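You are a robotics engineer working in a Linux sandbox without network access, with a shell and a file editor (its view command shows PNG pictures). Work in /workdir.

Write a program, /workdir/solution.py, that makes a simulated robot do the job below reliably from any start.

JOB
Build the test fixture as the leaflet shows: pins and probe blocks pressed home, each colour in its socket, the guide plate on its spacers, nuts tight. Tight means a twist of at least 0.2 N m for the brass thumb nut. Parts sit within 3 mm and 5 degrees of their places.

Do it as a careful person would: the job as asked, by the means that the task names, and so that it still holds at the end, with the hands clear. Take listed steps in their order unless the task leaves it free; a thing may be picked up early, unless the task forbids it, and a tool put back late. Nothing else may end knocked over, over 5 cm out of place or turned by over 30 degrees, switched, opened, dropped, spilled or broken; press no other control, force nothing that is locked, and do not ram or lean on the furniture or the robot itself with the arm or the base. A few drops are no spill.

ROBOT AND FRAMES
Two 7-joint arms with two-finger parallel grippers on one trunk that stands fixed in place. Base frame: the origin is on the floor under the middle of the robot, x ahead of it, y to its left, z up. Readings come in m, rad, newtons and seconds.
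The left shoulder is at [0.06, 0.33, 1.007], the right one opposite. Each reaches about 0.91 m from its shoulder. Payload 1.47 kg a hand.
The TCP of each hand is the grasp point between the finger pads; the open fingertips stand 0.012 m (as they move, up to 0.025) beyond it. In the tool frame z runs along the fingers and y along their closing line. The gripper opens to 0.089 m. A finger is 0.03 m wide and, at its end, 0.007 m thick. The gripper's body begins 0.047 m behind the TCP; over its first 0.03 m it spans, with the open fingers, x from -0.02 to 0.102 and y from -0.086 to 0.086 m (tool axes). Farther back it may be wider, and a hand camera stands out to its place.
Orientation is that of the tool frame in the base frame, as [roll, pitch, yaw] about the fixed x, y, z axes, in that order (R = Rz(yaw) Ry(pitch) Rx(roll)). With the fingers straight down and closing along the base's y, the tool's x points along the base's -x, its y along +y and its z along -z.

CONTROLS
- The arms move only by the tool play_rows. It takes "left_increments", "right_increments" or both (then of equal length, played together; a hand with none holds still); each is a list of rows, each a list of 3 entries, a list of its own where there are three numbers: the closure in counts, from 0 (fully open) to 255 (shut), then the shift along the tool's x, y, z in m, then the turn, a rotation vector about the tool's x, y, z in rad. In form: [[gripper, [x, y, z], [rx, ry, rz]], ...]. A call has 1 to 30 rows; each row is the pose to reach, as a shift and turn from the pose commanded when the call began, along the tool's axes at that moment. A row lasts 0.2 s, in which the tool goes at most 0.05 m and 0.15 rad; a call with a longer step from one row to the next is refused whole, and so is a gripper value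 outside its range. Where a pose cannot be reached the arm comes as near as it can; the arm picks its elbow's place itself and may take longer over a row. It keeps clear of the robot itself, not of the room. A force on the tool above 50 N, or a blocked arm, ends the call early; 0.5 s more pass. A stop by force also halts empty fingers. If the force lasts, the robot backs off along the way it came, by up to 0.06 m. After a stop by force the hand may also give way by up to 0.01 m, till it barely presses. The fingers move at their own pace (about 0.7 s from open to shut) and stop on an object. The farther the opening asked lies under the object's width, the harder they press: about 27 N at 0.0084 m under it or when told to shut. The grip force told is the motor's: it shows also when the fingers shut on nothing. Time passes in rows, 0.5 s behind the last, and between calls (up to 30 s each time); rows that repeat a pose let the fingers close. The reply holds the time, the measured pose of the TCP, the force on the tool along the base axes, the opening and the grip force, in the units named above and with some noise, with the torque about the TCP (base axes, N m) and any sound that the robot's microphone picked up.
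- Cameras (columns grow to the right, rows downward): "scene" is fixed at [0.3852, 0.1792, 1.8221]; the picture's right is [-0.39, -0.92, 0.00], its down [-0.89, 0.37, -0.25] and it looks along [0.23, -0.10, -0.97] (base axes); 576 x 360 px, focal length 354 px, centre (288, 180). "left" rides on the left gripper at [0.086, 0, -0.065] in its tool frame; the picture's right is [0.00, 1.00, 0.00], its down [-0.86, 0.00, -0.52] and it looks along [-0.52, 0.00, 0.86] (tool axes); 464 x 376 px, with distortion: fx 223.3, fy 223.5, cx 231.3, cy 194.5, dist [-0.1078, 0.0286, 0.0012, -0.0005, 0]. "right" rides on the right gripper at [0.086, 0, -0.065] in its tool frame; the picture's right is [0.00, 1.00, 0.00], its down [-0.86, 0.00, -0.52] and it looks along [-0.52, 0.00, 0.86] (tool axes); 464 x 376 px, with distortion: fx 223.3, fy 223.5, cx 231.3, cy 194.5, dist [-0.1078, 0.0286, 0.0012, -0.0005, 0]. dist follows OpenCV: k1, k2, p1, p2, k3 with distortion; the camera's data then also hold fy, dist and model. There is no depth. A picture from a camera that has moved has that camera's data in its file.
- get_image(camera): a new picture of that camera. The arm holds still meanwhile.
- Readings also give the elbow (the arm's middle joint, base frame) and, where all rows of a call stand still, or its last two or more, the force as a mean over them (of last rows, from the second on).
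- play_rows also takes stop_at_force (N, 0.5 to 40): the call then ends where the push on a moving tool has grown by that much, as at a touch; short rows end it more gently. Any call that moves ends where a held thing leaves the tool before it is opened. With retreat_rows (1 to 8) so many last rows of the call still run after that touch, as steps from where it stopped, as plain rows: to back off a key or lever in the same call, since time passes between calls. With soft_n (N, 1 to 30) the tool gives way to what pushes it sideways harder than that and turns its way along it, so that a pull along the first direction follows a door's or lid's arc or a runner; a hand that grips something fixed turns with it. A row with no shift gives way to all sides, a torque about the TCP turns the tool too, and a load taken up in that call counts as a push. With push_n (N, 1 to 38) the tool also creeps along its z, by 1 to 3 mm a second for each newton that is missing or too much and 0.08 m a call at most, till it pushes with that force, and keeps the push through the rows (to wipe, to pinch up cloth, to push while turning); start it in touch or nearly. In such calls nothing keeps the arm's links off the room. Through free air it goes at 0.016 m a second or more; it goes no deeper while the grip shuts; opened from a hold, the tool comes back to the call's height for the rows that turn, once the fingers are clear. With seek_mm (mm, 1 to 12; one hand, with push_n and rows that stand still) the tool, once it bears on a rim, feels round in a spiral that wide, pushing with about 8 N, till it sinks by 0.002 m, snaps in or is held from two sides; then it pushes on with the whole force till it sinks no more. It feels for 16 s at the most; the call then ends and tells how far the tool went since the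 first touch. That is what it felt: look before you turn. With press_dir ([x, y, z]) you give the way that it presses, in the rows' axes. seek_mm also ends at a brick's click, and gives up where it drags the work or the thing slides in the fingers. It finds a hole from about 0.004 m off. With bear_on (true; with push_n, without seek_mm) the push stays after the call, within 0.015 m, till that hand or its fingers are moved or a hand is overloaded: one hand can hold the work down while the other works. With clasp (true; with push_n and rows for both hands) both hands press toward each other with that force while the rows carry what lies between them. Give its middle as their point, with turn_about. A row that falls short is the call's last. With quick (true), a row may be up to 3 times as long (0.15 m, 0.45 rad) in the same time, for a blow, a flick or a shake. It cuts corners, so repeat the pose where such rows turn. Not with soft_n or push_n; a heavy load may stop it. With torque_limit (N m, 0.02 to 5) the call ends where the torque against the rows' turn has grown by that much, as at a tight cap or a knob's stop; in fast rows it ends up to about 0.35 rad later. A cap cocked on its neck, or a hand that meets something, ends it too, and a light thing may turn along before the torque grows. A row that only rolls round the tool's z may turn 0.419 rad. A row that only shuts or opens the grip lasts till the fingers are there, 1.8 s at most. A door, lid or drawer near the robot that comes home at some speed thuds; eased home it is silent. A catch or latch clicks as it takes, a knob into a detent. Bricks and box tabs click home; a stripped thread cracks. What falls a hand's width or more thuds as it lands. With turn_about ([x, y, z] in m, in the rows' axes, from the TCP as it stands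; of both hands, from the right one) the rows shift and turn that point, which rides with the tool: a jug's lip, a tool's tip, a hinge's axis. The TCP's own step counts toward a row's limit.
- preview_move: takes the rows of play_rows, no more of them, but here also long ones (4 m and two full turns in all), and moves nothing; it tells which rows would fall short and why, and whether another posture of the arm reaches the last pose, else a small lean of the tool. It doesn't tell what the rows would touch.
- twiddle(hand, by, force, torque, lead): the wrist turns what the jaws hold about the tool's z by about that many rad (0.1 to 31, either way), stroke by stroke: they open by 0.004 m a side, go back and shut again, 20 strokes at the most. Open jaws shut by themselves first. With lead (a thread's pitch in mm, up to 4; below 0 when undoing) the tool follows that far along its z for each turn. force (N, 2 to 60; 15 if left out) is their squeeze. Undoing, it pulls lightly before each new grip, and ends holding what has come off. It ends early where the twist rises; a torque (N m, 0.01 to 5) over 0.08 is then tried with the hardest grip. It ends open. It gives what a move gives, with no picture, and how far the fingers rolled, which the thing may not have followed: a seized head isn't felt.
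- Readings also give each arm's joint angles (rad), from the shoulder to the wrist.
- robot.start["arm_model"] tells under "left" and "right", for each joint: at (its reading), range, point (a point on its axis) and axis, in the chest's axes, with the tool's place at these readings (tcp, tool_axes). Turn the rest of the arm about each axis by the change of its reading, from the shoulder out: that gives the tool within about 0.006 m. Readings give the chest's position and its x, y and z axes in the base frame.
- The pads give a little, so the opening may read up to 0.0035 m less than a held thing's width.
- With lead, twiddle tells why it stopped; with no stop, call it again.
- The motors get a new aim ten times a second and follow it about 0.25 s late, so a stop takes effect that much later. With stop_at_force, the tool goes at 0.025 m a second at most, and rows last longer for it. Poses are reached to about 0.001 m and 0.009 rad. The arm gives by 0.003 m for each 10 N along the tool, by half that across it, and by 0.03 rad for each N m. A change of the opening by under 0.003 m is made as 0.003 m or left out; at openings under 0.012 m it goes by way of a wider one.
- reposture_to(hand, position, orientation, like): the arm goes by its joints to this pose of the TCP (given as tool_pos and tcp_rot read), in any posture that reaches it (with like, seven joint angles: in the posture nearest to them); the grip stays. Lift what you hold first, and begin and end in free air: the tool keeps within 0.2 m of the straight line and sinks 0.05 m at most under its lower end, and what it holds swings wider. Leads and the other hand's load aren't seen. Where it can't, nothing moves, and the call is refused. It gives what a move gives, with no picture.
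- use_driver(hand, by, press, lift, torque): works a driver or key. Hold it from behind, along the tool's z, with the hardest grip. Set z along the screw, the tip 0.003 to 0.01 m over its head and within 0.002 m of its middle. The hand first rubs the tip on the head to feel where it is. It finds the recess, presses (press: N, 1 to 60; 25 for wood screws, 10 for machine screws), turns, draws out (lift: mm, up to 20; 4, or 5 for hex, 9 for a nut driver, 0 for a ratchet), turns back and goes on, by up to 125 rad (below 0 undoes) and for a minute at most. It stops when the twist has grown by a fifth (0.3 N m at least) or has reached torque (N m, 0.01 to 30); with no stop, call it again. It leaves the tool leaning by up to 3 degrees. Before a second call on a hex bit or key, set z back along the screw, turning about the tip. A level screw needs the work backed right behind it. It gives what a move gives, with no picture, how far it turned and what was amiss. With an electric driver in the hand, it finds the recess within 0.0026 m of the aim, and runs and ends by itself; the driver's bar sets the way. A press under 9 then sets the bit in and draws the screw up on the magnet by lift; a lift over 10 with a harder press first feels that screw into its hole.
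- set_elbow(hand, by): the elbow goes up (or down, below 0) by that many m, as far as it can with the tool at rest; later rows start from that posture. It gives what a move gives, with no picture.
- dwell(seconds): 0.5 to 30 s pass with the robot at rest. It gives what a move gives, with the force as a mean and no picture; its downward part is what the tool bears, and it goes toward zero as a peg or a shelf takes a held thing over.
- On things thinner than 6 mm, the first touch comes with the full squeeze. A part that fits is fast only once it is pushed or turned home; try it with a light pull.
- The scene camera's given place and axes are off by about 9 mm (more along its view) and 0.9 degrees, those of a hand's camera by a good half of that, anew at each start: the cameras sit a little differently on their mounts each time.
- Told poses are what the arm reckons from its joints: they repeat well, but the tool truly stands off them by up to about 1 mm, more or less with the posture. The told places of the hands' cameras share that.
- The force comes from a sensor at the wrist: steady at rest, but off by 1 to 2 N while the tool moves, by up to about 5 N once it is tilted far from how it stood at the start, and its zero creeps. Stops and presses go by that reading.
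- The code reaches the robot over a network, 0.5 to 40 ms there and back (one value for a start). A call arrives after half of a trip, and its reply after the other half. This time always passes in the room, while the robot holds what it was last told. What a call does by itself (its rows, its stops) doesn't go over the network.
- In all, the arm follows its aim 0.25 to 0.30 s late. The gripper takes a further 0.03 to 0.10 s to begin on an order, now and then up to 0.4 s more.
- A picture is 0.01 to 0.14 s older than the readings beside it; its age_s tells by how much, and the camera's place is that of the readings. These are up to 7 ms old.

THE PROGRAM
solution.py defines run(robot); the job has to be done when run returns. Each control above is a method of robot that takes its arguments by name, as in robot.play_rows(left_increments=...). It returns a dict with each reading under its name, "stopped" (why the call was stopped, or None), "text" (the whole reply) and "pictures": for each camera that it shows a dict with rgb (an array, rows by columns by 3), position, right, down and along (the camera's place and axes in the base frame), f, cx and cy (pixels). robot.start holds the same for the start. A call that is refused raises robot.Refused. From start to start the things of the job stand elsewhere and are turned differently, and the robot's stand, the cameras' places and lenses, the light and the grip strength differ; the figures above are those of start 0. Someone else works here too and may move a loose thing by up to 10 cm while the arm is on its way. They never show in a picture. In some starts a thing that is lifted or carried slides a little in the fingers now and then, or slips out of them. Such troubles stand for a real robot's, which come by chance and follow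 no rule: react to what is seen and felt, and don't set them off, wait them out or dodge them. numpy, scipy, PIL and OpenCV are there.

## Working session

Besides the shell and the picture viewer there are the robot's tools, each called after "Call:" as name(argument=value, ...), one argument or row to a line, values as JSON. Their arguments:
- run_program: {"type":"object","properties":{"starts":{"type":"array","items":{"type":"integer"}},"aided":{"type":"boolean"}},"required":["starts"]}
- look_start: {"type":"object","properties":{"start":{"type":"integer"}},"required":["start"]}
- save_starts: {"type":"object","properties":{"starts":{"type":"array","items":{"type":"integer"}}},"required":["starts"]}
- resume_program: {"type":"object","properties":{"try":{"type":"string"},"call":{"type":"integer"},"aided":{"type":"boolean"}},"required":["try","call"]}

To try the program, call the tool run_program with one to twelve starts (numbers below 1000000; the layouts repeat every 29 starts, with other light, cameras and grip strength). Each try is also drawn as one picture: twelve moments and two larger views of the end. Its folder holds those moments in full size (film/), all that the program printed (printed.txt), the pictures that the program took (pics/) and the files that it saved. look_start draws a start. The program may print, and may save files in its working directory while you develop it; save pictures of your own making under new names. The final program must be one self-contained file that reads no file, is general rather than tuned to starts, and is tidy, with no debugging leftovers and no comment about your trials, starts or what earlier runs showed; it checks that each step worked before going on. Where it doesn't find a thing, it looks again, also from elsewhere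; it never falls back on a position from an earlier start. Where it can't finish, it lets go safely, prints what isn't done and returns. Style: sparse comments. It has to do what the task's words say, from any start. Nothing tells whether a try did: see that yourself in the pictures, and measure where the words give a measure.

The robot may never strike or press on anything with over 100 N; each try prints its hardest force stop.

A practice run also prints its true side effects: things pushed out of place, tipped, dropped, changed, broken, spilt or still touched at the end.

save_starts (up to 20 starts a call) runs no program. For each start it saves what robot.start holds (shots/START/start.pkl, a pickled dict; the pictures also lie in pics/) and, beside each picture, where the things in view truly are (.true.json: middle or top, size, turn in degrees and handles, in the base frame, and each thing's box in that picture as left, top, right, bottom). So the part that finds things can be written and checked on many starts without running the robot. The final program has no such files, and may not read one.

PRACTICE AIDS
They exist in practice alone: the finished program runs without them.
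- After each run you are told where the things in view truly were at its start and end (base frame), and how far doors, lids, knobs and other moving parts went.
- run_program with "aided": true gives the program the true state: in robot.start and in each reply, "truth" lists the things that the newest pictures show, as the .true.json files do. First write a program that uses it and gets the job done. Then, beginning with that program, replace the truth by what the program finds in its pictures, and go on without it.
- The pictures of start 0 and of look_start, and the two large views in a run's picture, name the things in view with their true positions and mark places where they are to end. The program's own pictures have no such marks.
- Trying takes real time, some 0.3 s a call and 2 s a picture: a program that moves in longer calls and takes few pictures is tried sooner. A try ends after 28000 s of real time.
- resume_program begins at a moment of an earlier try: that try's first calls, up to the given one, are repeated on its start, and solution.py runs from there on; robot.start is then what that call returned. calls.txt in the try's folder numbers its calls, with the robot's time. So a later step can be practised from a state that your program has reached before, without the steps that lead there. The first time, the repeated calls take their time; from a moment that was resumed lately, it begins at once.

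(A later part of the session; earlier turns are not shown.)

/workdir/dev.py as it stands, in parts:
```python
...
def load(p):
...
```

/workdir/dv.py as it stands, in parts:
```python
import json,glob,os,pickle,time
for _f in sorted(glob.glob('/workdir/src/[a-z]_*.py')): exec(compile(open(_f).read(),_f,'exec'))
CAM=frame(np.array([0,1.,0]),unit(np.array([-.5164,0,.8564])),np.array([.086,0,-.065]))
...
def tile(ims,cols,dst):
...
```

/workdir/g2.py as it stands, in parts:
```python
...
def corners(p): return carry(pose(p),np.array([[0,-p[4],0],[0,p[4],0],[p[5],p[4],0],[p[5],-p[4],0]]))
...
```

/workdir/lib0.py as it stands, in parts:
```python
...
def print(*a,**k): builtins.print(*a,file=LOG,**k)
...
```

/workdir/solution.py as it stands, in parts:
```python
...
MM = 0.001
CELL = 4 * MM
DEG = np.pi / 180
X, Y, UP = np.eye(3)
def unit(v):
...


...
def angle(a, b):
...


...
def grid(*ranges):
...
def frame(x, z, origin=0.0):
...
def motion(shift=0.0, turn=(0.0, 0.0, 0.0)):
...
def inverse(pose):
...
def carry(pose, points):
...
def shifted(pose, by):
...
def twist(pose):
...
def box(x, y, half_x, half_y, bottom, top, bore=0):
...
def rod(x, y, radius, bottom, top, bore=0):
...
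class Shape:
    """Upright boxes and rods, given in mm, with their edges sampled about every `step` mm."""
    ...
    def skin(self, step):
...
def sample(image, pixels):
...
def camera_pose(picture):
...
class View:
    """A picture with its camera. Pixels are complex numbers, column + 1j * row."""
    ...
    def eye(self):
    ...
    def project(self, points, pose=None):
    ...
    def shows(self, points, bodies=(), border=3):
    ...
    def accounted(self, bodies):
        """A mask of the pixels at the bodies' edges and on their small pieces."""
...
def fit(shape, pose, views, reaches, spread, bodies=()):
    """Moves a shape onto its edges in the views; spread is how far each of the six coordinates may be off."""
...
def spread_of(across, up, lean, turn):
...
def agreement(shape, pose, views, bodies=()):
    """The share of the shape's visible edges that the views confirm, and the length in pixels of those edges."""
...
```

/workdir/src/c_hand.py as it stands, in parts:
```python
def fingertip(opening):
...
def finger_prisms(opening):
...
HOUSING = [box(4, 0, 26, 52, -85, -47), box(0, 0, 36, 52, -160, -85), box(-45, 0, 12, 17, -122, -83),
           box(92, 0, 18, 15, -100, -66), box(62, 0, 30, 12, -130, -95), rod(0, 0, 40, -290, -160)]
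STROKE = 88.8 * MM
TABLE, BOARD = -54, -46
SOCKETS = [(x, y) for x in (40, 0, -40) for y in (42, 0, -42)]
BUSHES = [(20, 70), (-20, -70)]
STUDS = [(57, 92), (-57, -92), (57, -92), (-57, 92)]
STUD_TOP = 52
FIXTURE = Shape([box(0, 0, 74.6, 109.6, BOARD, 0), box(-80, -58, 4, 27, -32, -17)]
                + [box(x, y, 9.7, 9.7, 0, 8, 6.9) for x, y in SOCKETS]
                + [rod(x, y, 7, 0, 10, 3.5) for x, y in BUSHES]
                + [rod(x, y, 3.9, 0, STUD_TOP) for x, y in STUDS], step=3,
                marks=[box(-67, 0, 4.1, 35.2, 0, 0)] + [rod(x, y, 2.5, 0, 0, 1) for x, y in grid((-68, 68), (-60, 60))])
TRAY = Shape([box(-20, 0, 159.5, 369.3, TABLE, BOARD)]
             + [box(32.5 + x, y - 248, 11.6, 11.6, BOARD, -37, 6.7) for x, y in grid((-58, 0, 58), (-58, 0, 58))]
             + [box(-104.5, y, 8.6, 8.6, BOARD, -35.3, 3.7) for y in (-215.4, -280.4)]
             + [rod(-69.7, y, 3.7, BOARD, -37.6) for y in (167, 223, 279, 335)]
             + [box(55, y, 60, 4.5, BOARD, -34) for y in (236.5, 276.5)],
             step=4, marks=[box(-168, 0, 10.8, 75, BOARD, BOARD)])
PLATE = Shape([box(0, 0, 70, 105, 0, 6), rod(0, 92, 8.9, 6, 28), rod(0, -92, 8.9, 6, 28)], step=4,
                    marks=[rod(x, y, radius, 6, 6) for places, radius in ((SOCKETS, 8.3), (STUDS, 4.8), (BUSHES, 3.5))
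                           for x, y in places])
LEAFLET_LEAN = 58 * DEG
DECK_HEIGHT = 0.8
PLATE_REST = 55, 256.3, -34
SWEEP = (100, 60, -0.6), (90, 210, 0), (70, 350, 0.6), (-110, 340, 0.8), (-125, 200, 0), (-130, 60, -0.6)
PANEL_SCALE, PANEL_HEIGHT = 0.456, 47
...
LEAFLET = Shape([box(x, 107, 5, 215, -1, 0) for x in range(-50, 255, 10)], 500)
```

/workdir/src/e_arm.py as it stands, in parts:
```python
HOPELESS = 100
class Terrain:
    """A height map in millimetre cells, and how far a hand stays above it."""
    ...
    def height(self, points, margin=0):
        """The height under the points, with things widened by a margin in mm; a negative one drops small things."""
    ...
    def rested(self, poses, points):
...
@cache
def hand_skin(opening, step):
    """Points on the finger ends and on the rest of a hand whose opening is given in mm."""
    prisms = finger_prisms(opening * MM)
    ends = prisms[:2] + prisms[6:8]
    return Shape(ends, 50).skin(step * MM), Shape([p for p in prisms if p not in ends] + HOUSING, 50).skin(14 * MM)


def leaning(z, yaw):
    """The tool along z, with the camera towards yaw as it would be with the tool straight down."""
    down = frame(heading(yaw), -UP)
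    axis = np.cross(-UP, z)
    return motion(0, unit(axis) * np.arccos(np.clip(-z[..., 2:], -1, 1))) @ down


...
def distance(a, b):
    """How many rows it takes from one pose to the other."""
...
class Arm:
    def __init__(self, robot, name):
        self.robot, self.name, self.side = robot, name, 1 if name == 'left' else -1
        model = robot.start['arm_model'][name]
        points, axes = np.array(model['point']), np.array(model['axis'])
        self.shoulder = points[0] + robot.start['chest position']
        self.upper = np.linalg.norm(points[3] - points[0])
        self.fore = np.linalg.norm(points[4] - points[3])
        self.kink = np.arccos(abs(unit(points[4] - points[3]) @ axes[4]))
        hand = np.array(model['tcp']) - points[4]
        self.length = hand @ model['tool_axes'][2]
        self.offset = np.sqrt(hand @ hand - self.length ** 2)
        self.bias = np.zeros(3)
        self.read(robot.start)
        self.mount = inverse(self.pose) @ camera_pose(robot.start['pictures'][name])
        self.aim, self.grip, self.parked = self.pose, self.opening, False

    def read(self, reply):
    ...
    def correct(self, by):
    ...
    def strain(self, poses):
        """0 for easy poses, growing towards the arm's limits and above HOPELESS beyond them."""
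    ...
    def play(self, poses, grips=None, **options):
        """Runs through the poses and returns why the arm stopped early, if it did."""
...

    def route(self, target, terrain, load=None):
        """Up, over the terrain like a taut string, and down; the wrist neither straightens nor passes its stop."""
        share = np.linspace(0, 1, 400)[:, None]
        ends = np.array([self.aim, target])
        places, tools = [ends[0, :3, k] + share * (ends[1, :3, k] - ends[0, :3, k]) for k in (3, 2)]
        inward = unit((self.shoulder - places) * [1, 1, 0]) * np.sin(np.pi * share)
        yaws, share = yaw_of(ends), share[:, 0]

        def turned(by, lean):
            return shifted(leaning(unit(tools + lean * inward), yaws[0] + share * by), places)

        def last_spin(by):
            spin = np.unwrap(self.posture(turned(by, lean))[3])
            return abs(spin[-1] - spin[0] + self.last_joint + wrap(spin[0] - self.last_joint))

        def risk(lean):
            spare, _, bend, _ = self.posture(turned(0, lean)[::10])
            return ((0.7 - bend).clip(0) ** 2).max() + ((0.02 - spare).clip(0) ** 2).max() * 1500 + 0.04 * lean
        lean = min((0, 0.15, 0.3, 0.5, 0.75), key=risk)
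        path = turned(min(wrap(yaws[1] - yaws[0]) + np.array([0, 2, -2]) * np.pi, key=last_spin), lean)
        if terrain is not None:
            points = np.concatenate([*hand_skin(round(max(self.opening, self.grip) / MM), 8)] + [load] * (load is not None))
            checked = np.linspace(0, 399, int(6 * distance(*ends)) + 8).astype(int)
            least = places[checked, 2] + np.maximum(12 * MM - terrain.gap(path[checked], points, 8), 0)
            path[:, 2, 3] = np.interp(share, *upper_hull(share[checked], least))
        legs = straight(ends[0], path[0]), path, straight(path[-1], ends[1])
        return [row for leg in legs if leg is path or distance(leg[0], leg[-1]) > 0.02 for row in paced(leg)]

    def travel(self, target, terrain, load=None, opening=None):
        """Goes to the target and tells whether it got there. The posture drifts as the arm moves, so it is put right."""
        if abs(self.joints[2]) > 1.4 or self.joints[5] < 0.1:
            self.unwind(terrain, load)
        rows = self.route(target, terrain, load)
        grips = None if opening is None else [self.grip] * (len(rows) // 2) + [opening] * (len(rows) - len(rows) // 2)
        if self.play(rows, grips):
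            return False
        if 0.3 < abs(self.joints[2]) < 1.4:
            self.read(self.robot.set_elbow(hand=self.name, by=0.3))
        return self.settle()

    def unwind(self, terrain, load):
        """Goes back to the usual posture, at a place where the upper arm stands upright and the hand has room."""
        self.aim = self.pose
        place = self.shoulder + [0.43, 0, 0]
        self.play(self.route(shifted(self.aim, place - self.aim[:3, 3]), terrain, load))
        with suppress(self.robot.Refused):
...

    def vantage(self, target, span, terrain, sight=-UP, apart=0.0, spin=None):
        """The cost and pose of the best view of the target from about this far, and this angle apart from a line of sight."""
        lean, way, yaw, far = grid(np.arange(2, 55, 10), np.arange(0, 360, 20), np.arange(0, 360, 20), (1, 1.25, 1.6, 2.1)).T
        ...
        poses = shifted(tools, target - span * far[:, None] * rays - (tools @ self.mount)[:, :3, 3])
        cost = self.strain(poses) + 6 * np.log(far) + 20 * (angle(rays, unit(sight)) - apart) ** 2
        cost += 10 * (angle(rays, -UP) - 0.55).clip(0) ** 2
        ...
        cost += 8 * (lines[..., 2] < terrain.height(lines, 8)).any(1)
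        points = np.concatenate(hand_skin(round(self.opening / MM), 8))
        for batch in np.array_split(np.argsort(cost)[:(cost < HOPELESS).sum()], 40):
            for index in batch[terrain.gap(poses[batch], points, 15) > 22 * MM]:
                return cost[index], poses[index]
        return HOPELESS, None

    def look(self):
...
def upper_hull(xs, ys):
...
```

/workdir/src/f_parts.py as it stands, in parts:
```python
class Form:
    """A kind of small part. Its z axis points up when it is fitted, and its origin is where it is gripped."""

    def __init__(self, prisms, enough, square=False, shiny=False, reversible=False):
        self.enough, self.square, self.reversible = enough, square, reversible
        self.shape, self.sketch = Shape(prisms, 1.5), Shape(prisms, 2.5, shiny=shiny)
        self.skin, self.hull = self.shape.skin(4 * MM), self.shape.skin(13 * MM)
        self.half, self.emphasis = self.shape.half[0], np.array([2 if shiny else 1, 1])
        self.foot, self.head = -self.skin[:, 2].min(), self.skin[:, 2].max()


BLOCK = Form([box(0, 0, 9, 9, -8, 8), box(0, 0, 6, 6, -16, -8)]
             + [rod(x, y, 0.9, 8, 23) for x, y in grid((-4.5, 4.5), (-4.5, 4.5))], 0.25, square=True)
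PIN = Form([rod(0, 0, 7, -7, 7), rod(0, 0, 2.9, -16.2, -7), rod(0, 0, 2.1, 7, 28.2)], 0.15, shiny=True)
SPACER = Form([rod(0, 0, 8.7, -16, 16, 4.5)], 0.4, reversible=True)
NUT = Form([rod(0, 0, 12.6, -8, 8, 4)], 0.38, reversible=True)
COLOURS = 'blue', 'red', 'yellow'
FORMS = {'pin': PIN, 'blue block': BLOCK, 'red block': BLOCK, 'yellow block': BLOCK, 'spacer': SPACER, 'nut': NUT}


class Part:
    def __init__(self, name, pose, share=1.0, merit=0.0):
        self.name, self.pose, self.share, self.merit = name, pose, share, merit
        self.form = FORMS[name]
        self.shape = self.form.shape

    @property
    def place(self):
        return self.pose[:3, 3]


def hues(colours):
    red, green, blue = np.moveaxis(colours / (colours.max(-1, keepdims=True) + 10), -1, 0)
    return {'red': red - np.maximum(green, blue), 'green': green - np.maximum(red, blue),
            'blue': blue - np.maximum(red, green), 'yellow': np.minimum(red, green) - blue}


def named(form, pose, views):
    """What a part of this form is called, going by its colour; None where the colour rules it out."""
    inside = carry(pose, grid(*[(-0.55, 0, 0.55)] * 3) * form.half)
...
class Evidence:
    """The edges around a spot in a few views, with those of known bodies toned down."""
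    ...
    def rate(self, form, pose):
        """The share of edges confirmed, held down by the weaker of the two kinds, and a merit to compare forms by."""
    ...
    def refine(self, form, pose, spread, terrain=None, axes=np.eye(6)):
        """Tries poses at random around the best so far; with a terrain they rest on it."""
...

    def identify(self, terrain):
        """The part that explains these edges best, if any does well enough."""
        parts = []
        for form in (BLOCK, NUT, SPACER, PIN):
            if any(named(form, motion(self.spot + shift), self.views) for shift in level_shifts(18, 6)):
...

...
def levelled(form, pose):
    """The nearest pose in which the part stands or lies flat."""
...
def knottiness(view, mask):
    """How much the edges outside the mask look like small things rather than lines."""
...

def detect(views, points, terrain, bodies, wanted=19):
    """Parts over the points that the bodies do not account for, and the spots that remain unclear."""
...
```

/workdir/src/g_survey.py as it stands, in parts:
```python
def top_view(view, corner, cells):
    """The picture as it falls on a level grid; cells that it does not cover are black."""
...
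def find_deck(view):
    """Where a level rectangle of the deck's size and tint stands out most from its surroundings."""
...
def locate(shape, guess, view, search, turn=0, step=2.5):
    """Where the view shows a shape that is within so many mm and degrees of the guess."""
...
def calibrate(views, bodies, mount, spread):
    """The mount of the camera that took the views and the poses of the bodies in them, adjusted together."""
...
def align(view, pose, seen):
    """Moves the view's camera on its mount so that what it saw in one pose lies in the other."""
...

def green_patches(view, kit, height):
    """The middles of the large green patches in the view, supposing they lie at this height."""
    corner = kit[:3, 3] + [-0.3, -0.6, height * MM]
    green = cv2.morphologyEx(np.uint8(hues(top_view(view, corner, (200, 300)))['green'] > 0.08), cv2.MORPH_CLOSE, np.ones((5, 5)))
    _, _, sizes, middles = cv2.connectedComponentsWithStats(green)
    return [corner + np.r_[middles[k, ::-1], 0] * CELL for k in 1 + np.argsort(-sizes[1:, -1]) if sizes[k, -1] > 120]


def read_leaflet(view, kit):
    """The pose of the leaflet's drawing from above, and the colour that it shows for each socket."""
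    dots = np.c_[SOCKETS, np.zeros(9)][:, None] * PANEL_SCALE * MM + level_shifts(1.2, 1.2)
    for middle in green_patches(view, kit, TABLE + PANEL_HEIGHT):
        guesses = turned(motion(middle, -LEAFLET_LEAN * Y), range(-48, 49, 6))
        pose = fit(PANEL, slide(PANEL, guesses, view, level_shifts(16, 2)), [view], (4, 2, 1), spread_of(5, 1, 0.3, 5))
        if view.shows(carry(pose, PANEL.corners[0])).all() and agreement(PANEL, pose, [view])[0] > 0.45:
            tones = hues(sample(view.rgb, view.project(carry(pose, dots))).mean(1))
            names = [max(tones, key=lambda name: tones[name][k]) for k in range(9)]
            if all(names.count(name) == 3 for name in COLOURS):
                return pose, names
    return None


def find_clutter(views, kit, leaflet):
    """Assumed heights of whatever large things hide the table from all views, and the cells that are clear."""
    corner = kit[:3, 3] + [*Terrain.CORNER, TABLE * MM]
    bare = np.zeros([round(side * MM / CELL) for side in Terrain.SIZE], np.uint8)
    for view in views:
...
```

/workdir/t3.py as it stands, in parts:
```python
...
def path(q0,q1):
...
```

```bash
cd /workdir && cp -r src src_old1 && python3 - <<'E'
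import re
def sub(path, old, new, count=1):
    s=open(path).read()
    assert s.count(old)>=1, (path, old)
    if count==1: assert s.count(old)==1, (path, old, s.count(old))
    open(path,'w').write(s.replace(old,new))

# --- shapes
s=open('src/c_hand.py').read()
a=s.index("PLATE = Shape("); b=s.index("LEAFLET_LEAN")
s=s[:a]+s[b:]
s=s.replace("PLATE_REST = 55, 256.3, -34\n","").replace("STUD_TOP = 52\n","SITES = [(18, -90), (-18, 90)]\nSTUD_TOP, RAIL_TOP = 52, -34\n").replace("4.5, BOARD, -34)","4.5, BOARD, RAIL_TOP)")
open('src/c_hand.py','w').write(s)

# --- parts
s=open('src/f_parts.py').read()
b=s.index("def hues(")
s='''class Form:
    """A kind of part. Its z axis points up when it is fitted; `order` is its symmetry about that axis."""

    def __init__(self, prisms, enough, order=24, shiny=False, reversible=False, marks=(), step=1.5, handle=0):
        self.enough, self.square, self.reversible = enough, order < 24, reversible
        self.shape, self.sketch = Shape(prisms, step, marks), Shape(prisms, step + 1, marks, shiny)
        self.skin, self.hull = self.shape.skin(4 * MM), self.shape.skin(13 * MM)
        self.handle, self.half = self.shape.middle[handle], self.shape.half[handle]
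        self.foot, self.width = -self.skin[:, 2].min(), 2 * self.half[1]
        self.emphasis = np.array([2 if shiny else 1, 1])
        self.turns = motion(0, np.arange(order)[:, None] * 2 * np.pi / order * UP)


BLOCK = Form([box(0, 0, 9, 9, -8, 8), box(0, 0, 6, 6, -16, -8)]
             + [rod(x, y, 0.9, 8, 23) for x, y in grid((-4.5, 4.5), (-4.5, 4.5))], 0.25, order=4)
PIN = Form([rod(0, 0, 7, -7, 7), rod(0, 0, 2.9, -16.2, -7), rod(0, 0, 2.1, 7, 28.2)], 0.15, shiny=True)
SPACER = Form([rod(0, 0, 8.7, -16, 16, 4.5)], 0.4, reversible=True)
NUT = Form([rod(0, 0, 12.6, -8, 8, 4)], 0.38, reversible=True)
PLATE = Form([box(0, 0, 70, 105, 0, 6), rod(0, 92, 8.9, 6, 28), rod(0, -92, 8.9, 6, 28)], 0.4, order=2, step=4, handle=1,
             marks=[rod(x, y, radius, 6, 6) for places, radius in ((SOCKETS, 8.3), (STUDS, 4.8), (BUSHES, 3.5))
                    for x, y in places])
COLOURS = 'blue', 'red', 'yellow'
FORMS = {'pin': PIN, 'blue block': BLOCK, 'red block': BLOCK, 'yellow block': BLOCK, 'spacer': SPACER, 'nut': NUT,
         'plate': PLATE, 'unknown': NUT}


class Part:
    def __init__(self, name, pose, share=0.0, merit=0.0):
        self.name, self.pose, self.share, self.merit = name, pose, share, merit
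        self.form = FORMS[name]
        self.shape = self.form.shape
        self.sure = self.fresh = False

    @property
    def place(self):
        return self.pose[:3, 3]


'''+s[b:]
open('src/f_parts.py','w').write(s)
sub('src/f_parts.py','''    def identify(self, terrain):
        """The part that explains these edges best, if any does well enough."""
        parts = []
''','''    def identify(self, terrain, hints):
        """The part that explains these edges best, if any does well enough. Hints need not rest on the terrain."""
        parts = [self.part(hint.form, self.refine(hint.form, hint.pose, spread_of(1.5, 2.5, 6, 6))) for hint in hints]
''')
s=open('src/f_parts.py').read()
a=s.index("def detect(")
s=s[:a]+'''def detect(views, points, terrain, bodies, hints=()):
    """Parts at the hints and over the points that the bodies do not account for, and the spots that remain unclear."""
    masks = {view: view.accounted(bodies + [(view.fingers, view.carrier)]) for view in views}
    solids = [(Shape(shape.prisms[:1], 500), pose) for shape, pose in bodies if shape in (FIXTURE, PLATE.shape)]
    points = np.vstack([hint.place for hint in hints] + [points])
    pixels = {view: view.project(points) for view in views}
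    weights = {view: view.shows(points, solids, 8) * (0.25 / np.linalg.norm(points - view.eye, axis=1)) ** 4 for view in views}
    knots = {view: sample(knottiness(view, masks[view]), pixels[view]) for view in views}
    parts, untried = [], np.ones(len(points))
    while len(parts) < 70:
        signs = sum(weights[view] * knots[view] for view in views) / (sum(weights.values()) + 0.1)
        signs[:len(hints)] = 9
        index = (signs * untried).argmax()
        if signs[index] * untried[index] < 0.12:
            break
        spot = points[index]
        near = [view for view in sorted(views, key=lambda v: -weights[v][index])[:3] if weights[view][index]]
        evidence = Evidence(spot, {view: masks[view] for view in near}, solids)
        part = evidence.identify(terrain, hints[index:index + 1]) if near else None
        log(f'      spot {signs[index]:.2f}', ((spot - bodies[0][1][:3, 3]) * 1e3).round(), part and (part.name, round(part.share, 2)))
        untried[np.linalg.norm(points - spot, axis=1) < (8 if part else 18) * MM] = 0
        parts.append(part or Part('unknown', motion(spot)))
        for view in views:
            if part and view.shows(part.place[None], border=-30)[0]:
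                masks[view] |= view.accounted([(part.shape, part.pose)])
                knots[view] = sample(knottiness(view, masks[view]), pixels[view])
    return parts
'''
open('src/f_parts.py','w').write(s)

# --- arm
sub('src/e_arm.py','ends = prisms[:2] + prisms[6:8]','ends = prisms[:3] + prisms[6:9]')
sub('src/e_arm.py','"""Points on the finger ends and on the rest','"""Points on the fingers and on the rest')
sub('src/e_arm.py','self.aim, self.grip, self.parked = self.pose, self.opening, False','self.aim, self.grip, self.parked, self.load = self.pose, self.opening, False, np.zeros((0, 3))')
sub('src/e_arm.py','def route(self, target, terrain, load=None):','def route(self, target, terrain, opening=0.0):')
sub('src/e_arm.py','''        if terrain is not None:
            points = np.concatenate([*hand_skin(round(max(self.opening, self.grip) / MM), 8)] + [load] * (load is not None))
            checked = np.linspace(0, 399, int(6 * distance(*ends)) + 8).astype(int)
            least = places[checked, 2] + np.maximum(12 * MM - terrain.gap(path[checked], points, 8), 0)
            path[:, 2, 3] = np.interp(share, *upper_hull(share[checked], least))
''','''        points = np.concatenate([*self.skin(self.opening), *self.skin(max(self.opening, opening)), self.load])
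        checked = np.linspace(0, 399, int(6 * distance(*ends)) + 8).astype(int)
        least = places[checked, 2] + np.maximum(12 * MM - terrain.gap(path[checked], points, 8), 0)
        path[:, 2, 3] = np.interp(share, *upper_hull(share[checked], least))
''')
sub('src/e_arm.py','''    def travel(self, target, terrain, load=None, opening=None):''','''    def travel(self, target, terrain, opening=None):''')
sub('src/e_arm.py','''            self.unwind(terrain, load)
        rows = self.route(target, terrain, load)
        grips = None if opening is None else [self.grip] * (len(rows) // 2) + [opening] * (len(rows) - len(rows) // 2)
        if self.play(rows, grips):
''','''            self.unwind(terrain)
        opening = self.grip if opening is None else opening
        rows = self.route(target, terrain, opening)
        if self.play(rows, [self.grip] * (len(rows) // 2) + [opening] * (len(rows) - len(rows) // 2)):
''')
sub('src/e_arm.py','def unwind(self, terrain, load):','def unwind(self, terrain):')
sub('src/e_arm.py','place - self.aim[:3, 3]), terrain, load))','place - self.aim[:3, 3]), terrain))')
sub('src/e_arm.py','''        points = np.concatenate(hand_skin(round(self.opening / MM), 8))
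        for batch in np.array_split(np.argsort(cost)[:(cost < HOPELESS).sum()], 40):
            for index in batch[terrain.gap(poses[batch], points, 15) > 22 * MM]:
                return cost[index], poses[index]
        return HOPELESS, None
''','''        points = np.concatenate([*hand_skin(STROKE, 8), self.load])
        cost, best = cheapest(cost, lambda some: HOPELESS * (terrain.gap(poses[some], points, 15) < 22 * MM))
        return cost, poses[best]
''')
s=open('src/e_arm.py').read()
s=s.replace("self.skin(self.opening)","hand_skin(self.opening, 8)").replace("self.skin(max(self.opening, opening))","hand_skin(max(self.opening, opening), 8)")
a=s.index("@cache\ndef hand_skin"); b=s.index("def leaning")
s=s[:a]+'''@cache
def skin_at(millimetres, step):
    prisms = finger_prisms(millimetres * MM)
    ends = prisms[:3] + prisms[6:9]
    return Shape(ends, 50).skin(step * MM), Shape([p for p in prisms if p not in ends] + HOUSING, 50).skin(14 * MM)


def hand_skin(opening, step):
    """Points on the fingers, `step` mm apart, and on the rest of the hand."""
    return skin_at(round(opening / MM), step)


def cheapest(costs, surcharge):
    """The least total and its index; the surcharge is worked out for no more candidates than need be."""
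    order = np.argsort(costs)[:(costs < HOPELESS).sum()]
    least, best = HOPELESS, 0
    for first in range(0, len(order), 100):
        batch = order[first:first + 100]
        if costs[batch[0]] > least - 0.1:
            break
        totals = costs[batch] + surcharge(batch)
        if totals.min() < least:
            least, best = totals.min(), batch[totals.argmin()]
    return least, best


'''+s[b:]
open('src/e_arm.py','w').write(s)

# --- survey
s=open('src/g_survey.py').read()
a=s.index("def green_patches"); b=s.index("def read_leaflet")
s=s[:a]+'''def green_patches(view, kit, height):
    """Poses of the large green patches in the view, y along their length, supposing they lie at this height."""
    corner = kit[:3, 3] + [-0.3, -0.6, height * MM]
    green = cv2.morphologyEx(np.uint8(hues(top_view(view, corner, (200, 300)))['green'] > 0.08), cv2.MORPH_CLOSE, np.ones((5, 5)))
    count, labels = cv2.connectedComponents(green)
    poses = []
    for cells in sorted((np.argwhere(labels == k) for k in range(1, count)), key=len, reverse=True):
        if len(cells) > 120:
            middle, sides, turn = cv2.minAreaRect(cells.astype(np.int32))
            poses.append(motion(corner + np.r_[middle, 0] * CELL, (turn + 90 * (sides[0] > sides[1])) * DEG * UP))
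    return poses


def find_plate(views, kit):
    for view in views:
        for patch in green_patches(view, kit, RAIL_TOP + 6):
            pose = locate(PLATE.shape, shifted(patch, -6 * MM * UP), view, 15, 4)
            pose = fit(PLATE.shape, pose, views, (4, 3, 2, 1), spread_of(2, 3, 1.5, 1))
            share, length = agreement(PLATE.shape, pose, views)
            log('   plate', ((pose - kit)[:3, 3] * 1e3).round(1), twist(pose).round(3), round(share, 2), round(length))
            if share > PLATE.enough and length > 400:
                return Part('plate', pose, share)
    return None


'''+s[b:]
s=s.replace('''    for middle in green_patches(view, kit, TABLE + PANEL_HEIGHT):
        guesses = turned(motion(middle, -LEAFLET_LEAN * Y)''','''    for patch in green_patches(view, kit, TABLE + PANEL_HEIGHT):
        guesses = turned(motion(patch[:3, 3], -LEAFLET_LEAN * Y)''')
open('src/g_survey.py','w').write(s)
E
cat > src/h_scene.py <<'E'
class Unfinished(Exception):
    pass


def apart(a, b):
    return np.linalg.norm((a - b)[..., :2], axis=-1)


class Scene:
    """What is known of the bench, and the looks that keep it up to date."""

    def __init__(self, robot):
        self.robot, self.arms = robot, [Arm(robot, 'left'), Arm(robot, 'right')]
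        self.fixture = self.tray = motion([0.6, 0, DECK_HEIGHT])
        self.leaflet = self.colours = self.clutter = self.clear = None
        self.loose, self.fitted = [], []

    def at(self, x, y, z):
        return self.fixture @ motion(np.array([x, y, z]) * MM)

    def bodies(self, without=()):
        large = [(FIXTURE, self.fixture), (TRAY, self.tray)] + [(LEAFLET, self.leaflet)] * (self.leaflet is not None)
        return large + [(part.shape, part.pose) for part in self.loose + self.fitted if part not in without]

    def terrain(self, without=()):
        return Terrain(self.tray, self.bodies(without), self.clutter)

    def park(self, arm):
        if not arm.parked:
            arm.travel(shifted(leaning(-UP, arm.side * 0.8), arm.shoulder + [0.17, arm.side * 0.17, 0.05]), self.terrain())
            arm.parked = True

    def use(self, arm):
        for other in self.arms:
            if other is not arm:
                self.park(other)

    def look_at(self, arms, target, span, **wishes):
        """Takes a picture of the target with the arm that is placed best, and returns that arm and its view."""
        terrain = self.terrain()
        options = [(*arm.vantage(target, span, terrain, **wishes), arm) for arm in arms]
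        cost, pose, arm = min(options, key=lambda option: option[0] + 1.5 * option[2].parked)
        if cost < HOPELESS:
            self.use(arm)
            arm.travel(pose, terrain, None if len(arm.load) else STROKE)
        return arm, arm.look()

    def look_twice(self, target, span):
        arm, first = self.look_at(self.arms, target, span, aside=0.35)
        return [first, self.look_at([arm], target, span, sight=target - first.eye, aside=0.7)[1]]

    def overview(self):
        for arm in sorted(self.arms, key=lambda a: -a.side * a.pose[1, 3]):
            self.park(arm)
        picture = self.robot.get_image(camera='scene')['pictures']['scene']
        return View(picture, camera_pose(picture), np.eye(4))

    def sweep(self, arm, spun=1):
        places = [(self.tray @ motion(np.array([x, arm.side * y, BOARD]) * MM))[:3, 3] for x, y, _ in SWEEP]
        return [self.look_at([arm], place, 0.26, spin=spun * row[2])[1] for place, row in zip(places, SWEEP)]

    def acquaint(self, arm):
        """Calibrates the arm's camera on the fixture and sweeps its half of the tray; None where they disagree."""
        told, views = arm.mount, []
        for span, aside, spin in ((0.26, 0, -1.7), (0.22, 0.6, -1.7), (0.22, 0.6, 0), (0.22, 0.6, 1.7)):
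            search, turn = (20, 0) if views else (55, 6)
            views.append(self.look_at([arm], self.fixture[:3, 3], span, aside=aside, spin=spin)[1])
            align(views[-1], self.fixture, locate(FIXTURE, self.fixture, views[-1], search, turn))
            arm.mount, (self.fixture,) = calibrate(views, [(FIXTURE, self.fixture)], told, spread_of(search - 5, 8, 0, 4))
            self.tray = self.fixture
        log('   acquaint', arm.name, self.fixture[:3, 3], [round(agreement(FIXTURE, self.fixture, [view])[0], 2) for view in views])
        if min(agreement(FIXTURE, self.fixture, [view])[0] for view in views) < 0.42:
            arm.mount = told
            return None
        views += self.sweep(arm)
        arm.mount, (self.fixture, self.tray) = calibrate(views, self.bodies()[:2], arm.mount, spread_of(3, 3, 0, 1))
        return views

    def find_kit(self, wide):
        """Finds the fixture and the tray, brings both arms into agreement on them and returns all views taken."""
        left, right = self.arms
        for attempt in range(5):
            view = self.look_at([self.arms[attempt % 2]], self.tray[:3, 3], 0.4)[1] if attempt > 1 else wide
            guess = find_deck(view)
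            if guess is None:
                continue
            self.fixture = self.tray = guess
            first = self.acquaint(left)
            kit = self.fixture, self.tray
            second = first and self.acquaint(right)
            if second:
                offset = (kit[0] - self.fixture)[:3, 3]
                right.correct(offset)
                for view in second:
                    view.carrier = shifted(view.carrier, offset)
                self.fixture, self.tray = kit
                return first + second
        raise Unfinished('the fixture was not found')

    def find_leaflet(self, views):
        def looks():
            yield from views[::-1]
            for y in (-80, -220, 60, -20, 200):
                yield self.look_at(self.arms, self.at(200, y, -20)[:3, 3], 0.33, sight=np.array([0.6, 0, -0.8]))[1]
        readings = []
        for reading in filter(None, (read_leaflet(view, self.tray) for view in looks())):
            self.leaflet, self.colours = reading
            if self.colours in readings:
                break
            readings.append(self.colours)
        if not readings:
            raise Unfinished('the leaflet could not be read')

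    def survey(self):
        wide = self.overview()
        views = self.find_kit(wide)
        align(wide, self.fixture, locate(FIXTURE, self.fixture, wide, 55, 4))
        calibrate([wide], self.bodies()[:2], wide.mount, spread_of(0, 0, 0, 0))
        self.find_leaflet(views)
        self.clutter, self.clear = find_clutter([wide] + views, self.tray, self.leaflet)
        self.loose = list(filter(None, [find_plate([wide] + views[4:10], self.tray)]))
        self.recognise(views, self.tray[:3, 3], 0.6)

    def recognise(self, views, spot, radius, close=False):
        """Renews what is known of the small loose parts around the spot."""
        small = [part for part in self.loose if part.form is not PLATE]
        near = [part for part in small if apart(part.place, spot) < radius + 10 * MM and (close or not part.sure)]
        ground = Terrain(self.tray, self.bodies(small))
        points = np.argwhere(self.clear) * CELL + ground.origin
        points = points[(apart(points, spot[:2]) < radius) & (points[:, 0] < self.tray[0, 3] + 0.28)]
        points = np.c_[points, ground.height(points, -20) + 10 * MM]
        points = points[ground.height(points, 8) < self.fixture[2, 3] + 0.065]
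        found = detect(views, points, ground, self.bodies(near), [part for part in near if part.sure])
        for part in found:
            part.sure = part.fresh = close and part.share > 0.21
        found = [part for part in found if part.sure or not close]
        for part in near:
            shown = apart(part.place, spot) < radius - 10 * MM and any(view.shows(part.place[None])[0] for view in views)
            if shown or any(apart(part.place, other.place) < 15 * MM for other in found):
                self.loose.remove(part)
        self.loose += found
        log('   seen', [(p.name, ((p.place - self.fixture[:3, 3]) * 1e3).round().tolist(), round(float(p.share), 2)) for p in found if p.share])

    def examine(self, part):
        if part.form is not PLATE:
            self.recognise(self.look_twice(part.place, 0.14), part.place, 45 * MM, close=True)
            return
        found = find_plate(self.look_twice(part.place, 0.27), self.tray)
        self.loose.remove(part)
        if found:
            found.sure = found.fresh = True
            self.loose.append(found)

    def search_around(self, spot):
        """Looks for a part that has fallen or been moved."""
        spot = np.r_[spot[:2], self.terrain().height(spot, -20)]
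        self.recognise(self.look_twice(spot, 0.25), spot, 0.135)

    def search_again(self, name, spun):
        views = [view for arm in sorted(self.arms, key=lambda a: a.parked) for view in self.sweep(arm, spun)]
        if name == 'plate':
            self.loose += filter(None, [find_plate(views, self.tray)])
            return
        for part in self.loose:
            part.sure = False
        self.recognise(views, self.tray[:3, 3], 0.6)

    def promise(self, part, name, goal):
        """How good a lead this is for a part of that name that is wanted at the goal."""
        outside = (np.abs(carry(inverse(self.tray), part.place)[0] - TRAY.middle[0]) - TRAY.half[0])[:2].max()
        likely = min(part.share / part.form.enough, 1.5) / 4 + 0.2 * part.sure - 3 * max(outside - 15 * MM, 0)
        return (part.name == name) * (1 + part.fresh - 0.6 * apart(part.place, goal)) + likely

    def find(self, name, goal):
        """A loose part of this name that has just been seen from close by."""
        for spun in (-1, 1, -2, None):
            for _ in range(14):
                leads = [part for part in self.loose if part.name == name or not part.sure and name != 'plate' != part.name]
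                lead = max(leads, key=lambda part: self.promise(part, name, goal), default=None)
                if lead is None or self.promise(lead, name, goal) < -0.15:
                    break
                if lead.fresh:
                    return lead
                self.examine(lead)
                if lead in self.loose:
                    self.loose.remove(lead)
            if spun:
                self.search_again(name, spun)
        raise Unfinished(f'no loose {name} was found')

    def confirm(self, part, view, spread=spread_of(1.5, 0.2, 1, 3)):
        """The part as the view shows it near its supposed pose, or None where it is not there."""
        bodies = self.bodies([part])
        if view.shows(carry(part.pose, part.form.hull), bodies).mean() < 0.25:
            return part
        evidence = Evidence(part.place, {view: 0}, bodies)
        pose = evidence.refine(part.form, part.pose, spread)
        share = evidence.rate(part.form, pose)[0]
        keep('confirm', view, part, bodies)
        log('   confirm', part.name, ((pose - part.pose)[:3, 3] * 1e3).round(1), (twist(pose @ inverse(part.pose)) / DEG).round(1), round(share, 2))
        return Part(part.name, pose, share) if share > part.form.enough else None

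    def follow_fixture(self, arm, view, held):
        """The fixture as this view shows it. Where it has been shifted, all that is on it goes along."""
        bodies = self.bodies() + held
        seen = fit(FIXTURE, self.fixture, [view], (6, 4, 2, 1), spread_of(2, 0.4, 0, 0.7), bodies)
        share, length = agreement(FIXTURE, seen, [view], bodies)
        log('   fixture', ((seen - self.fixture)[:3, 3] * 1e3).round(1), (twist(seen) / DEG).round(2), round(share, 2), round(length))
        if length < 800:
            return self.fixture
        if share < 0.3:
            view = self.look_at([arm], self.fixture[:3, 3], 0.28, aside=0.3)[1]
            seen = locate(FIXTURE, self.fixture, view, 110, 20, 5)
            if agreement(FIXTURE, seen, [view], self.bodies()[2:])[0] < 0.3:
                return self.fixture
        change = seen @ inverse(self.fixture)
        if apart(carry(change, carry(self.fixture, FIXTURE.corners[0])), carry(self.fixture, FIXTURE.corners[0])).max() > 3 * MM:
            for part in self.fitted + [part for part in self.loose if part.place[2] > self.fixture[2, 3]]:
                part.pose = change @ part.pose
            self.fixture = seen
        return seen
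E
sed -i 's/sight=-UP, apart=0.0, spin=None/sight=-UP, aside=0.0, spin=None/; s/unit(sight)) - apart) \*\* 2/unit(sight)) - aside) ** 2/; s/and this angle apart from a line of sight/and this angle aside from a line of sight/' src/e_arm.py
cat > src/i_plan.py <<'E'
# For each form in its seat: its height over the deck and how far it sinks in (mm), the push (N), the tool's lean (degrees).
SEATS = {PIN: (17, 9, 20, 16), BLOCK: (16, 8, 20, 16), SPACER: (16, STUD_TOP, 5, 46), PLATE: (32, 20, 8, 16), NUT: (53, 7, 5, 46)}
FLIP = motion(0, np.pi * X)


class Berth:
    """Poses in which a part can be put down, and what each costs until the part is home."""

    def __init__(self, poses, costs=0.0, sink=0, force=0, lean=92, home=False):
        self.poses, self.costs = poses, costs + np.zeros(len(poses))
        self.sink, self.force, self.lean, self.home = sink * MM, force, lean * DEG, home

    def efforts(self, arm, holds):
        """The costs of putting the part down with each hold in each pose, room aside."""
        tools = self.poses @ holds[:, None]
        lean = angle(tools[..., :3, 2], -UP)
        costs = np.full(lean.shape, float(HOPELESS))
        costs[lean < self.lean] = arm.strain(tools[lean < self.lean])
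        return costs + self.costs + self.home * (lean / self.lean) ** 2


@cache
def holds_of(form):
    """Poses of the tool in the part's frame that grip it well, and the cost of each."""
    tip = fingertip(form.width)
    pitch, across, deep = grid(np.r_[-180:180:10, -15, -5, 5, 15] * DEG, np.arange(-12, 13, 4) * MM,
                               np.array([-6, -2, 2.5, 4, 5.5, 7, 9, 12]) * MM).T
    holds = motion(0, pitch[:, None] * Y) @ frame(X, -UP) @ motion(across[:, None] * X + (deep - tip)[:, None] * UP)
    flat = np.linspace(-0.9, 0.9, 8) if form is BLOCK else [0]
    contact = carry(inverse(holds), grid(flat, [0], np.linspace(-0.95, 0.95, 20)) * form.half)
    cover = ((np.abs(contact[..., 0]) < 13.5 * MM) & (contact[..., 2] < tip - 1.5 * MM)).mean(1) * max(form.half[2] / (11 * MM), 1)
    costs = 4 * (1 - cover).clip(0) ** 2 + 0.5 * (across / (12 * MM)) ** 2 + 0.1 * (5 - deep / MM).clip(0) * (form is not SPACER)
    good = cover > 0.45
    if form is PLATE:
        good &= carry(holds, grid((-15 * MM, 15 * MM), [0], [tip]))[..., 2].min(1) > 1.5 * MM - form.half[2]
    stations = (form.turns[:, None] @ motion(form.handle) @ form.turns).reshape(-1, 4, 4) if form is PLATE else form.turns
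    return (stations[:, None] @ holds[good]).reshape(-1, 4, 4), np.tile(costs[good], len(stations))


def crowding(terrain, tools, opening):
    """0 where the hand has ample room, growing as it has less, and HOPELESS where it has too little."""
    fingers, body = hand_skin(opening, 4)
    costs = np.zeros(len(tools))
    for points, margin, least, ample, weight in ((fingers[::11], 2, 1.2, 2, 0), (body[::11], 6, 5, 6, 0), (body, 6, 5, 15, 1),
                                                 (fingers, 2, 1.2, 2.5, 0.3), (fingers[::2], 4, -99, 0, 0.6)):
        for some in np.array_split(np.flatnonzero(costs < HOPELESS), len(tools) // 400 + 1):
            gap = terrain.gap(tools[some], points, margin) / MM
            costs[some] += HOPELESS * (gap < least) + weight * ((ample - gap) / min(ample - least, 10)).clip(0, 1)
    return costs


def way_back(tools):
    """The direction between the pads that is nearest to upright."""
    return unit(UP - tools[..., :3, 1] * tools[..., 2:3, 1])


def pickings(part, terrain):
    """The holds that there is room for, each with its cost and the opening to come with."""
    holds, costs = holds_of(part.form)
    tools = part.pose @ holds
    costs = costs + 6 * tools[:, 2, 1] ** 2 + HOPELESS * ((tools[:, 2, 2] > -0.6) | (np.abs(tools[:, 2, 1]) > 0.55))
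    holds, tools, costs = (each[costs < HOPELESS] for each in (holds, tools, costs))
    costs = costs + crowding(terrain, tools, part.form.width) / 2
    holds, tools, costs = (each[costs < HOPELESS / 2] for each in (holds, tools, costs))
    openings = part.form.width + np.array([12, 6]) * MM
    room = np.array([crowding(terrain, tools, opening) + surcharge for opening, surcharge in zip(openings, (0, 0.8))])
    askew = np.abs(tools[:, 2, 1]) > 0.1
    room[:, askew] += crowding(terrain, shifted(tools[askew], 15 * MM * way_back(tools[askew])), openings[1])
    costs = costs + room.min(0)
    return [each[costs < HOPELESS] for each in (holds, costs, openings[room.argmin(0)])]


def onward(arms, form, poses, berths):
    """For each resting pose of a part, the cost of the easiest move on to one of the berths."""
    tilts = motion(0, np.array([0, 10, -10, 70, 80])[:, None] * DEG * Y) @ frame(X, -UP, fingertip(form.width) * UP)
    holds = (form.turns[:, None] @ tilts).reshape(-1, 4, 4)
    here = Berth(poses, 3.0, lean=22)
    costs = [here.efforts(arm, holds) + berth.efforts(arm, holds).min(1)[:, None] for arm in arms for berth in berths]
    return np.min(costs, (0, 1))


def berths_for(scene, part, seat, terrain):
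    """The part's seat, the places on the deck where it can be stood up, and the places on the tray where it can be laid."""
    form = part.form
    turns = np.concatenate([form.turns, form.turns @ FLIP]) if form.reversible else form.turns
    height, *fit_in = SEATS[form]
    berths = [Berth(scene.at(*seat, height) @ turns, 0.0, *fit_in, home=True)]
    if form is PLATE:
        return berths
    if form is PIN:
        taken = [other.place for other in scene.loose + scene.fitted if other is not part]
        sites = [scene.at(*bush, height + 4.5) for bush in BUSHES]
        sites = [site for site in sites if all(apart(site[:3, 3], place) > 12 * MM for place in taken)]
    else:
        sites = [scene.at(*site, form.foot / MM) for site in SITES]
        sites = [site for site in sites if terrain.gap(site, form.hull, 6) > -MM]
    if sites:
        poses = np.concatenate([site @ (motion(0, np.arange(24)[:, None] * 15 * DEG * UP) if form is BLOCK else turns) for site in sites])
        berths.append(Berth(poses, onward(scene.arms, form, poses, berths), *((4.5, 6) if form is PIN else ())))
    rest = levelled(form, shifted(part.pose, -part.place))
    spots = carry(scene.tray, grid(np.arange(-145, 110, 25), np.arange(-325, 330, 25), [BOARD]) * MM)
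    spots = spots[terrain.height(spots, 26) < spots[:, 2] + MM]
    if len(spots) and not (form is PIN and rest[2, 2] > 0.5):
        room = terrain.height(spots, 45) - spots[:, 2]
        spots = spots[np.argsort(room + 0.04 * apart(spots, scene.at(-100, 0, 0)[:3, 3]))[:30]]
        poses = shifted(motion(0, np.arange(12)[:, None] * 30 * DEG * UP) @ rest, spots[:, None]).reshape(-1, 4, 4)
        poses = terrain.rested(poses, form.skin)
        crowded = (terrain.height(poses[:, :3, 3], 45) - spots[0, 2]) / (20 * MM)
        berths.append(Berth(poses, 2 + crowded + onward(scene.arms, form, poses, berths), lean=55))
    return berths


def best_move(arms, part, holds, costs, berths, terrain):
    """The cheapest way to put the part down: the cost, the arm, the hold's index, the berth and its pose's index."""
    best = HOPELESS, None, None, None, None
    for berth in berths:
        for arm, own in zip(arms, costs):
            usable = np.argsort(own)[:min((own + berth.costs.min() < best[0]).sum(), 150000 // len(berth.poses))]
            if not len(usable):
                continue
            turn = angle(part.pose[:3, :3] @ holds[usable, None, :3, 0, None], 0) if False else 0
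            totals = own[usable, None] + berth.efforts(arm, holds[usable])
            before = (part.pose @ holds[usable])[:, None, :3, 0]
            totals += 0.15 * angle(before, (berth.poses @ holds[usable, None])[..., :3, 0])

            def surcharge(some):
                tools = berth.poses[some % len(berth.poses)] @ holds[usable[some // len(berth.poses)]]
                return sum(crowding(terrain, tools, part.form.width + more * MM) for more in (0, 8)) * 0.7
            cost, index = cheapest(np.where(totals < best[0], totals, HOPELESS).ravel(), surcharge)
            if cost < min(best[0], HOPELESS / 2):
                best = cost, arm, usable[index // len(berth.poses)], berth, index % len(berth.poses)
    return best
E
sed -i '/if False else 0/d' src/i_plan.py
cat > build.py <<'E'
import glob,sys,re
parts=[open(f).read().strip('\n') for f in sorted(glob.glob('/workdir/src/*.py'))]
text='\n\n\n'.join(parts)+'\n'
if len(sys.argv)==1: text=re.sub(r'(?m)^ *(log|keep|snapshot)\(.*\n','',text)
for extra in sys.argv[1:]: text+='\n\n'+open('/workdir/'+extra).read()
open('/workdir/solution.py','w').write(text)
compile(text,'solution.py','exec'); print(len(text.splitlines()),'lines')
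E
cat >> dv.py <<'E'
def log(*a): pass
def keep(*a): pass
def snapshot(*a): pass
class FakeRobot:
    def __init__(s):
        s.start=pickle.load(open('/workdir/shots/0/start.pkl','rb')); s.Refused=RuntimeError
E
python3 - <<'E'
import pickle,json,numpy as np
for n in (12,13):
    P=pickle.load(open(f'/workdir/data/p{n}.pkl','rb')); d=pickle.load(open(f'/workdir/data/{n}.pkl','rb'))
    T=json.load(open(f'/workdir/shots/{n}/pics/000_scene.true.json'))['things']
    for name,p in P:
        t=min(T,key=lambda t:np.linalg.norm(p[:3,3]-t['centre']))
        if np.linalg.norm(p[:3,3]-t['centre'])<.012 and name!='spacer': print(name,np.round(np.degrees(np.arctan2(p[1,2],p[0,2]))),np.round(np.degrees(np.arccos(p[2,2]))),'|',t['yaw'],t['tilt'],t['box'],t['foot_top_z'])
E
```

```text
yellow block -111.0 90.0 | 70.0 90 [450, 211, 465, 227] [0.75, 0.768]
blue block 106.0 90.0 | -72.0 90 [348, 254, 365, 264] [0.758, 0.776]
nut 32.0 90.0 | -58.0 68 [424, 294, 440, 303] [0.747, 0.779]
red block 20.0 90.0 | -161.0 90 [393, 270, 404, 287] [0.758, 0.776]
pin 91.0 90.0 | 7.0 90 [348, 286, 365, 298] [0.758, 0.772]
red block 166.0 90.0 | -13.0 90 [443, 244, 457, 257] [0.758, 0.776]
yellow block -144.0 90.0 | 36.0 90 [348, 222, 356, 238] [0.758, 0.776]
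blue block -21.0 90.0 | 158.0 90 [361, 212, 377, 225] [0.758, 0.776]
pin -132.0 90.0 | 141.0 90 [377, 238, 385, 256] [0.757, 0.773]
blue block 146.0 90.0 | 165.0 90 [322, 291, 339, 301] [0.758, 0.776]
red block -67.0 90.0 | -120.0 90 [365, 166, 381, 175] [0.758, 0.776]
red block 14.0 92.0 | -166.0 90 [379, 245, 389, 263] [0.758, 0.776]
yellow block 134.0 90.0 | -44.0 90 [426, 273, 444, 288] [0.758, 0.776]
blue block 117.0 90.0 | -61.0 90 [403, 163, 420, 175] [0.758, 0.776]
yellow block -166.0 90.0 | 14.0 90 [445, 221, 456, 239] [0.75, 0.768]
blue block 90.0 90.0 | -88.0 90 [348, 201, 366, 212] [0.758, 0.776]
red block 112.0 90.0 | -67.0 90 [360, 262, 379, 273] [0.758, 0.776]
red block 61.0 90.0 | -121.0 90 [353, 153, 369, 166] [0.758, 0.776]
yellow block -64.0 90.0 | 27.0 90 [419, 148, 436, 159] [0.75, 0.768]
pin 105.0 90.0 | 103.0 90 [328, 290, 349, 297] [0.75, 0.764]
pin 18.0 90.0 | 15.0 90 [448, 171, 455, 190] [0.75, 0.764]
blue block -29.0 90.0 | 174.0 90 [435, 238, 449, 255] [0.758, 0.776]
```

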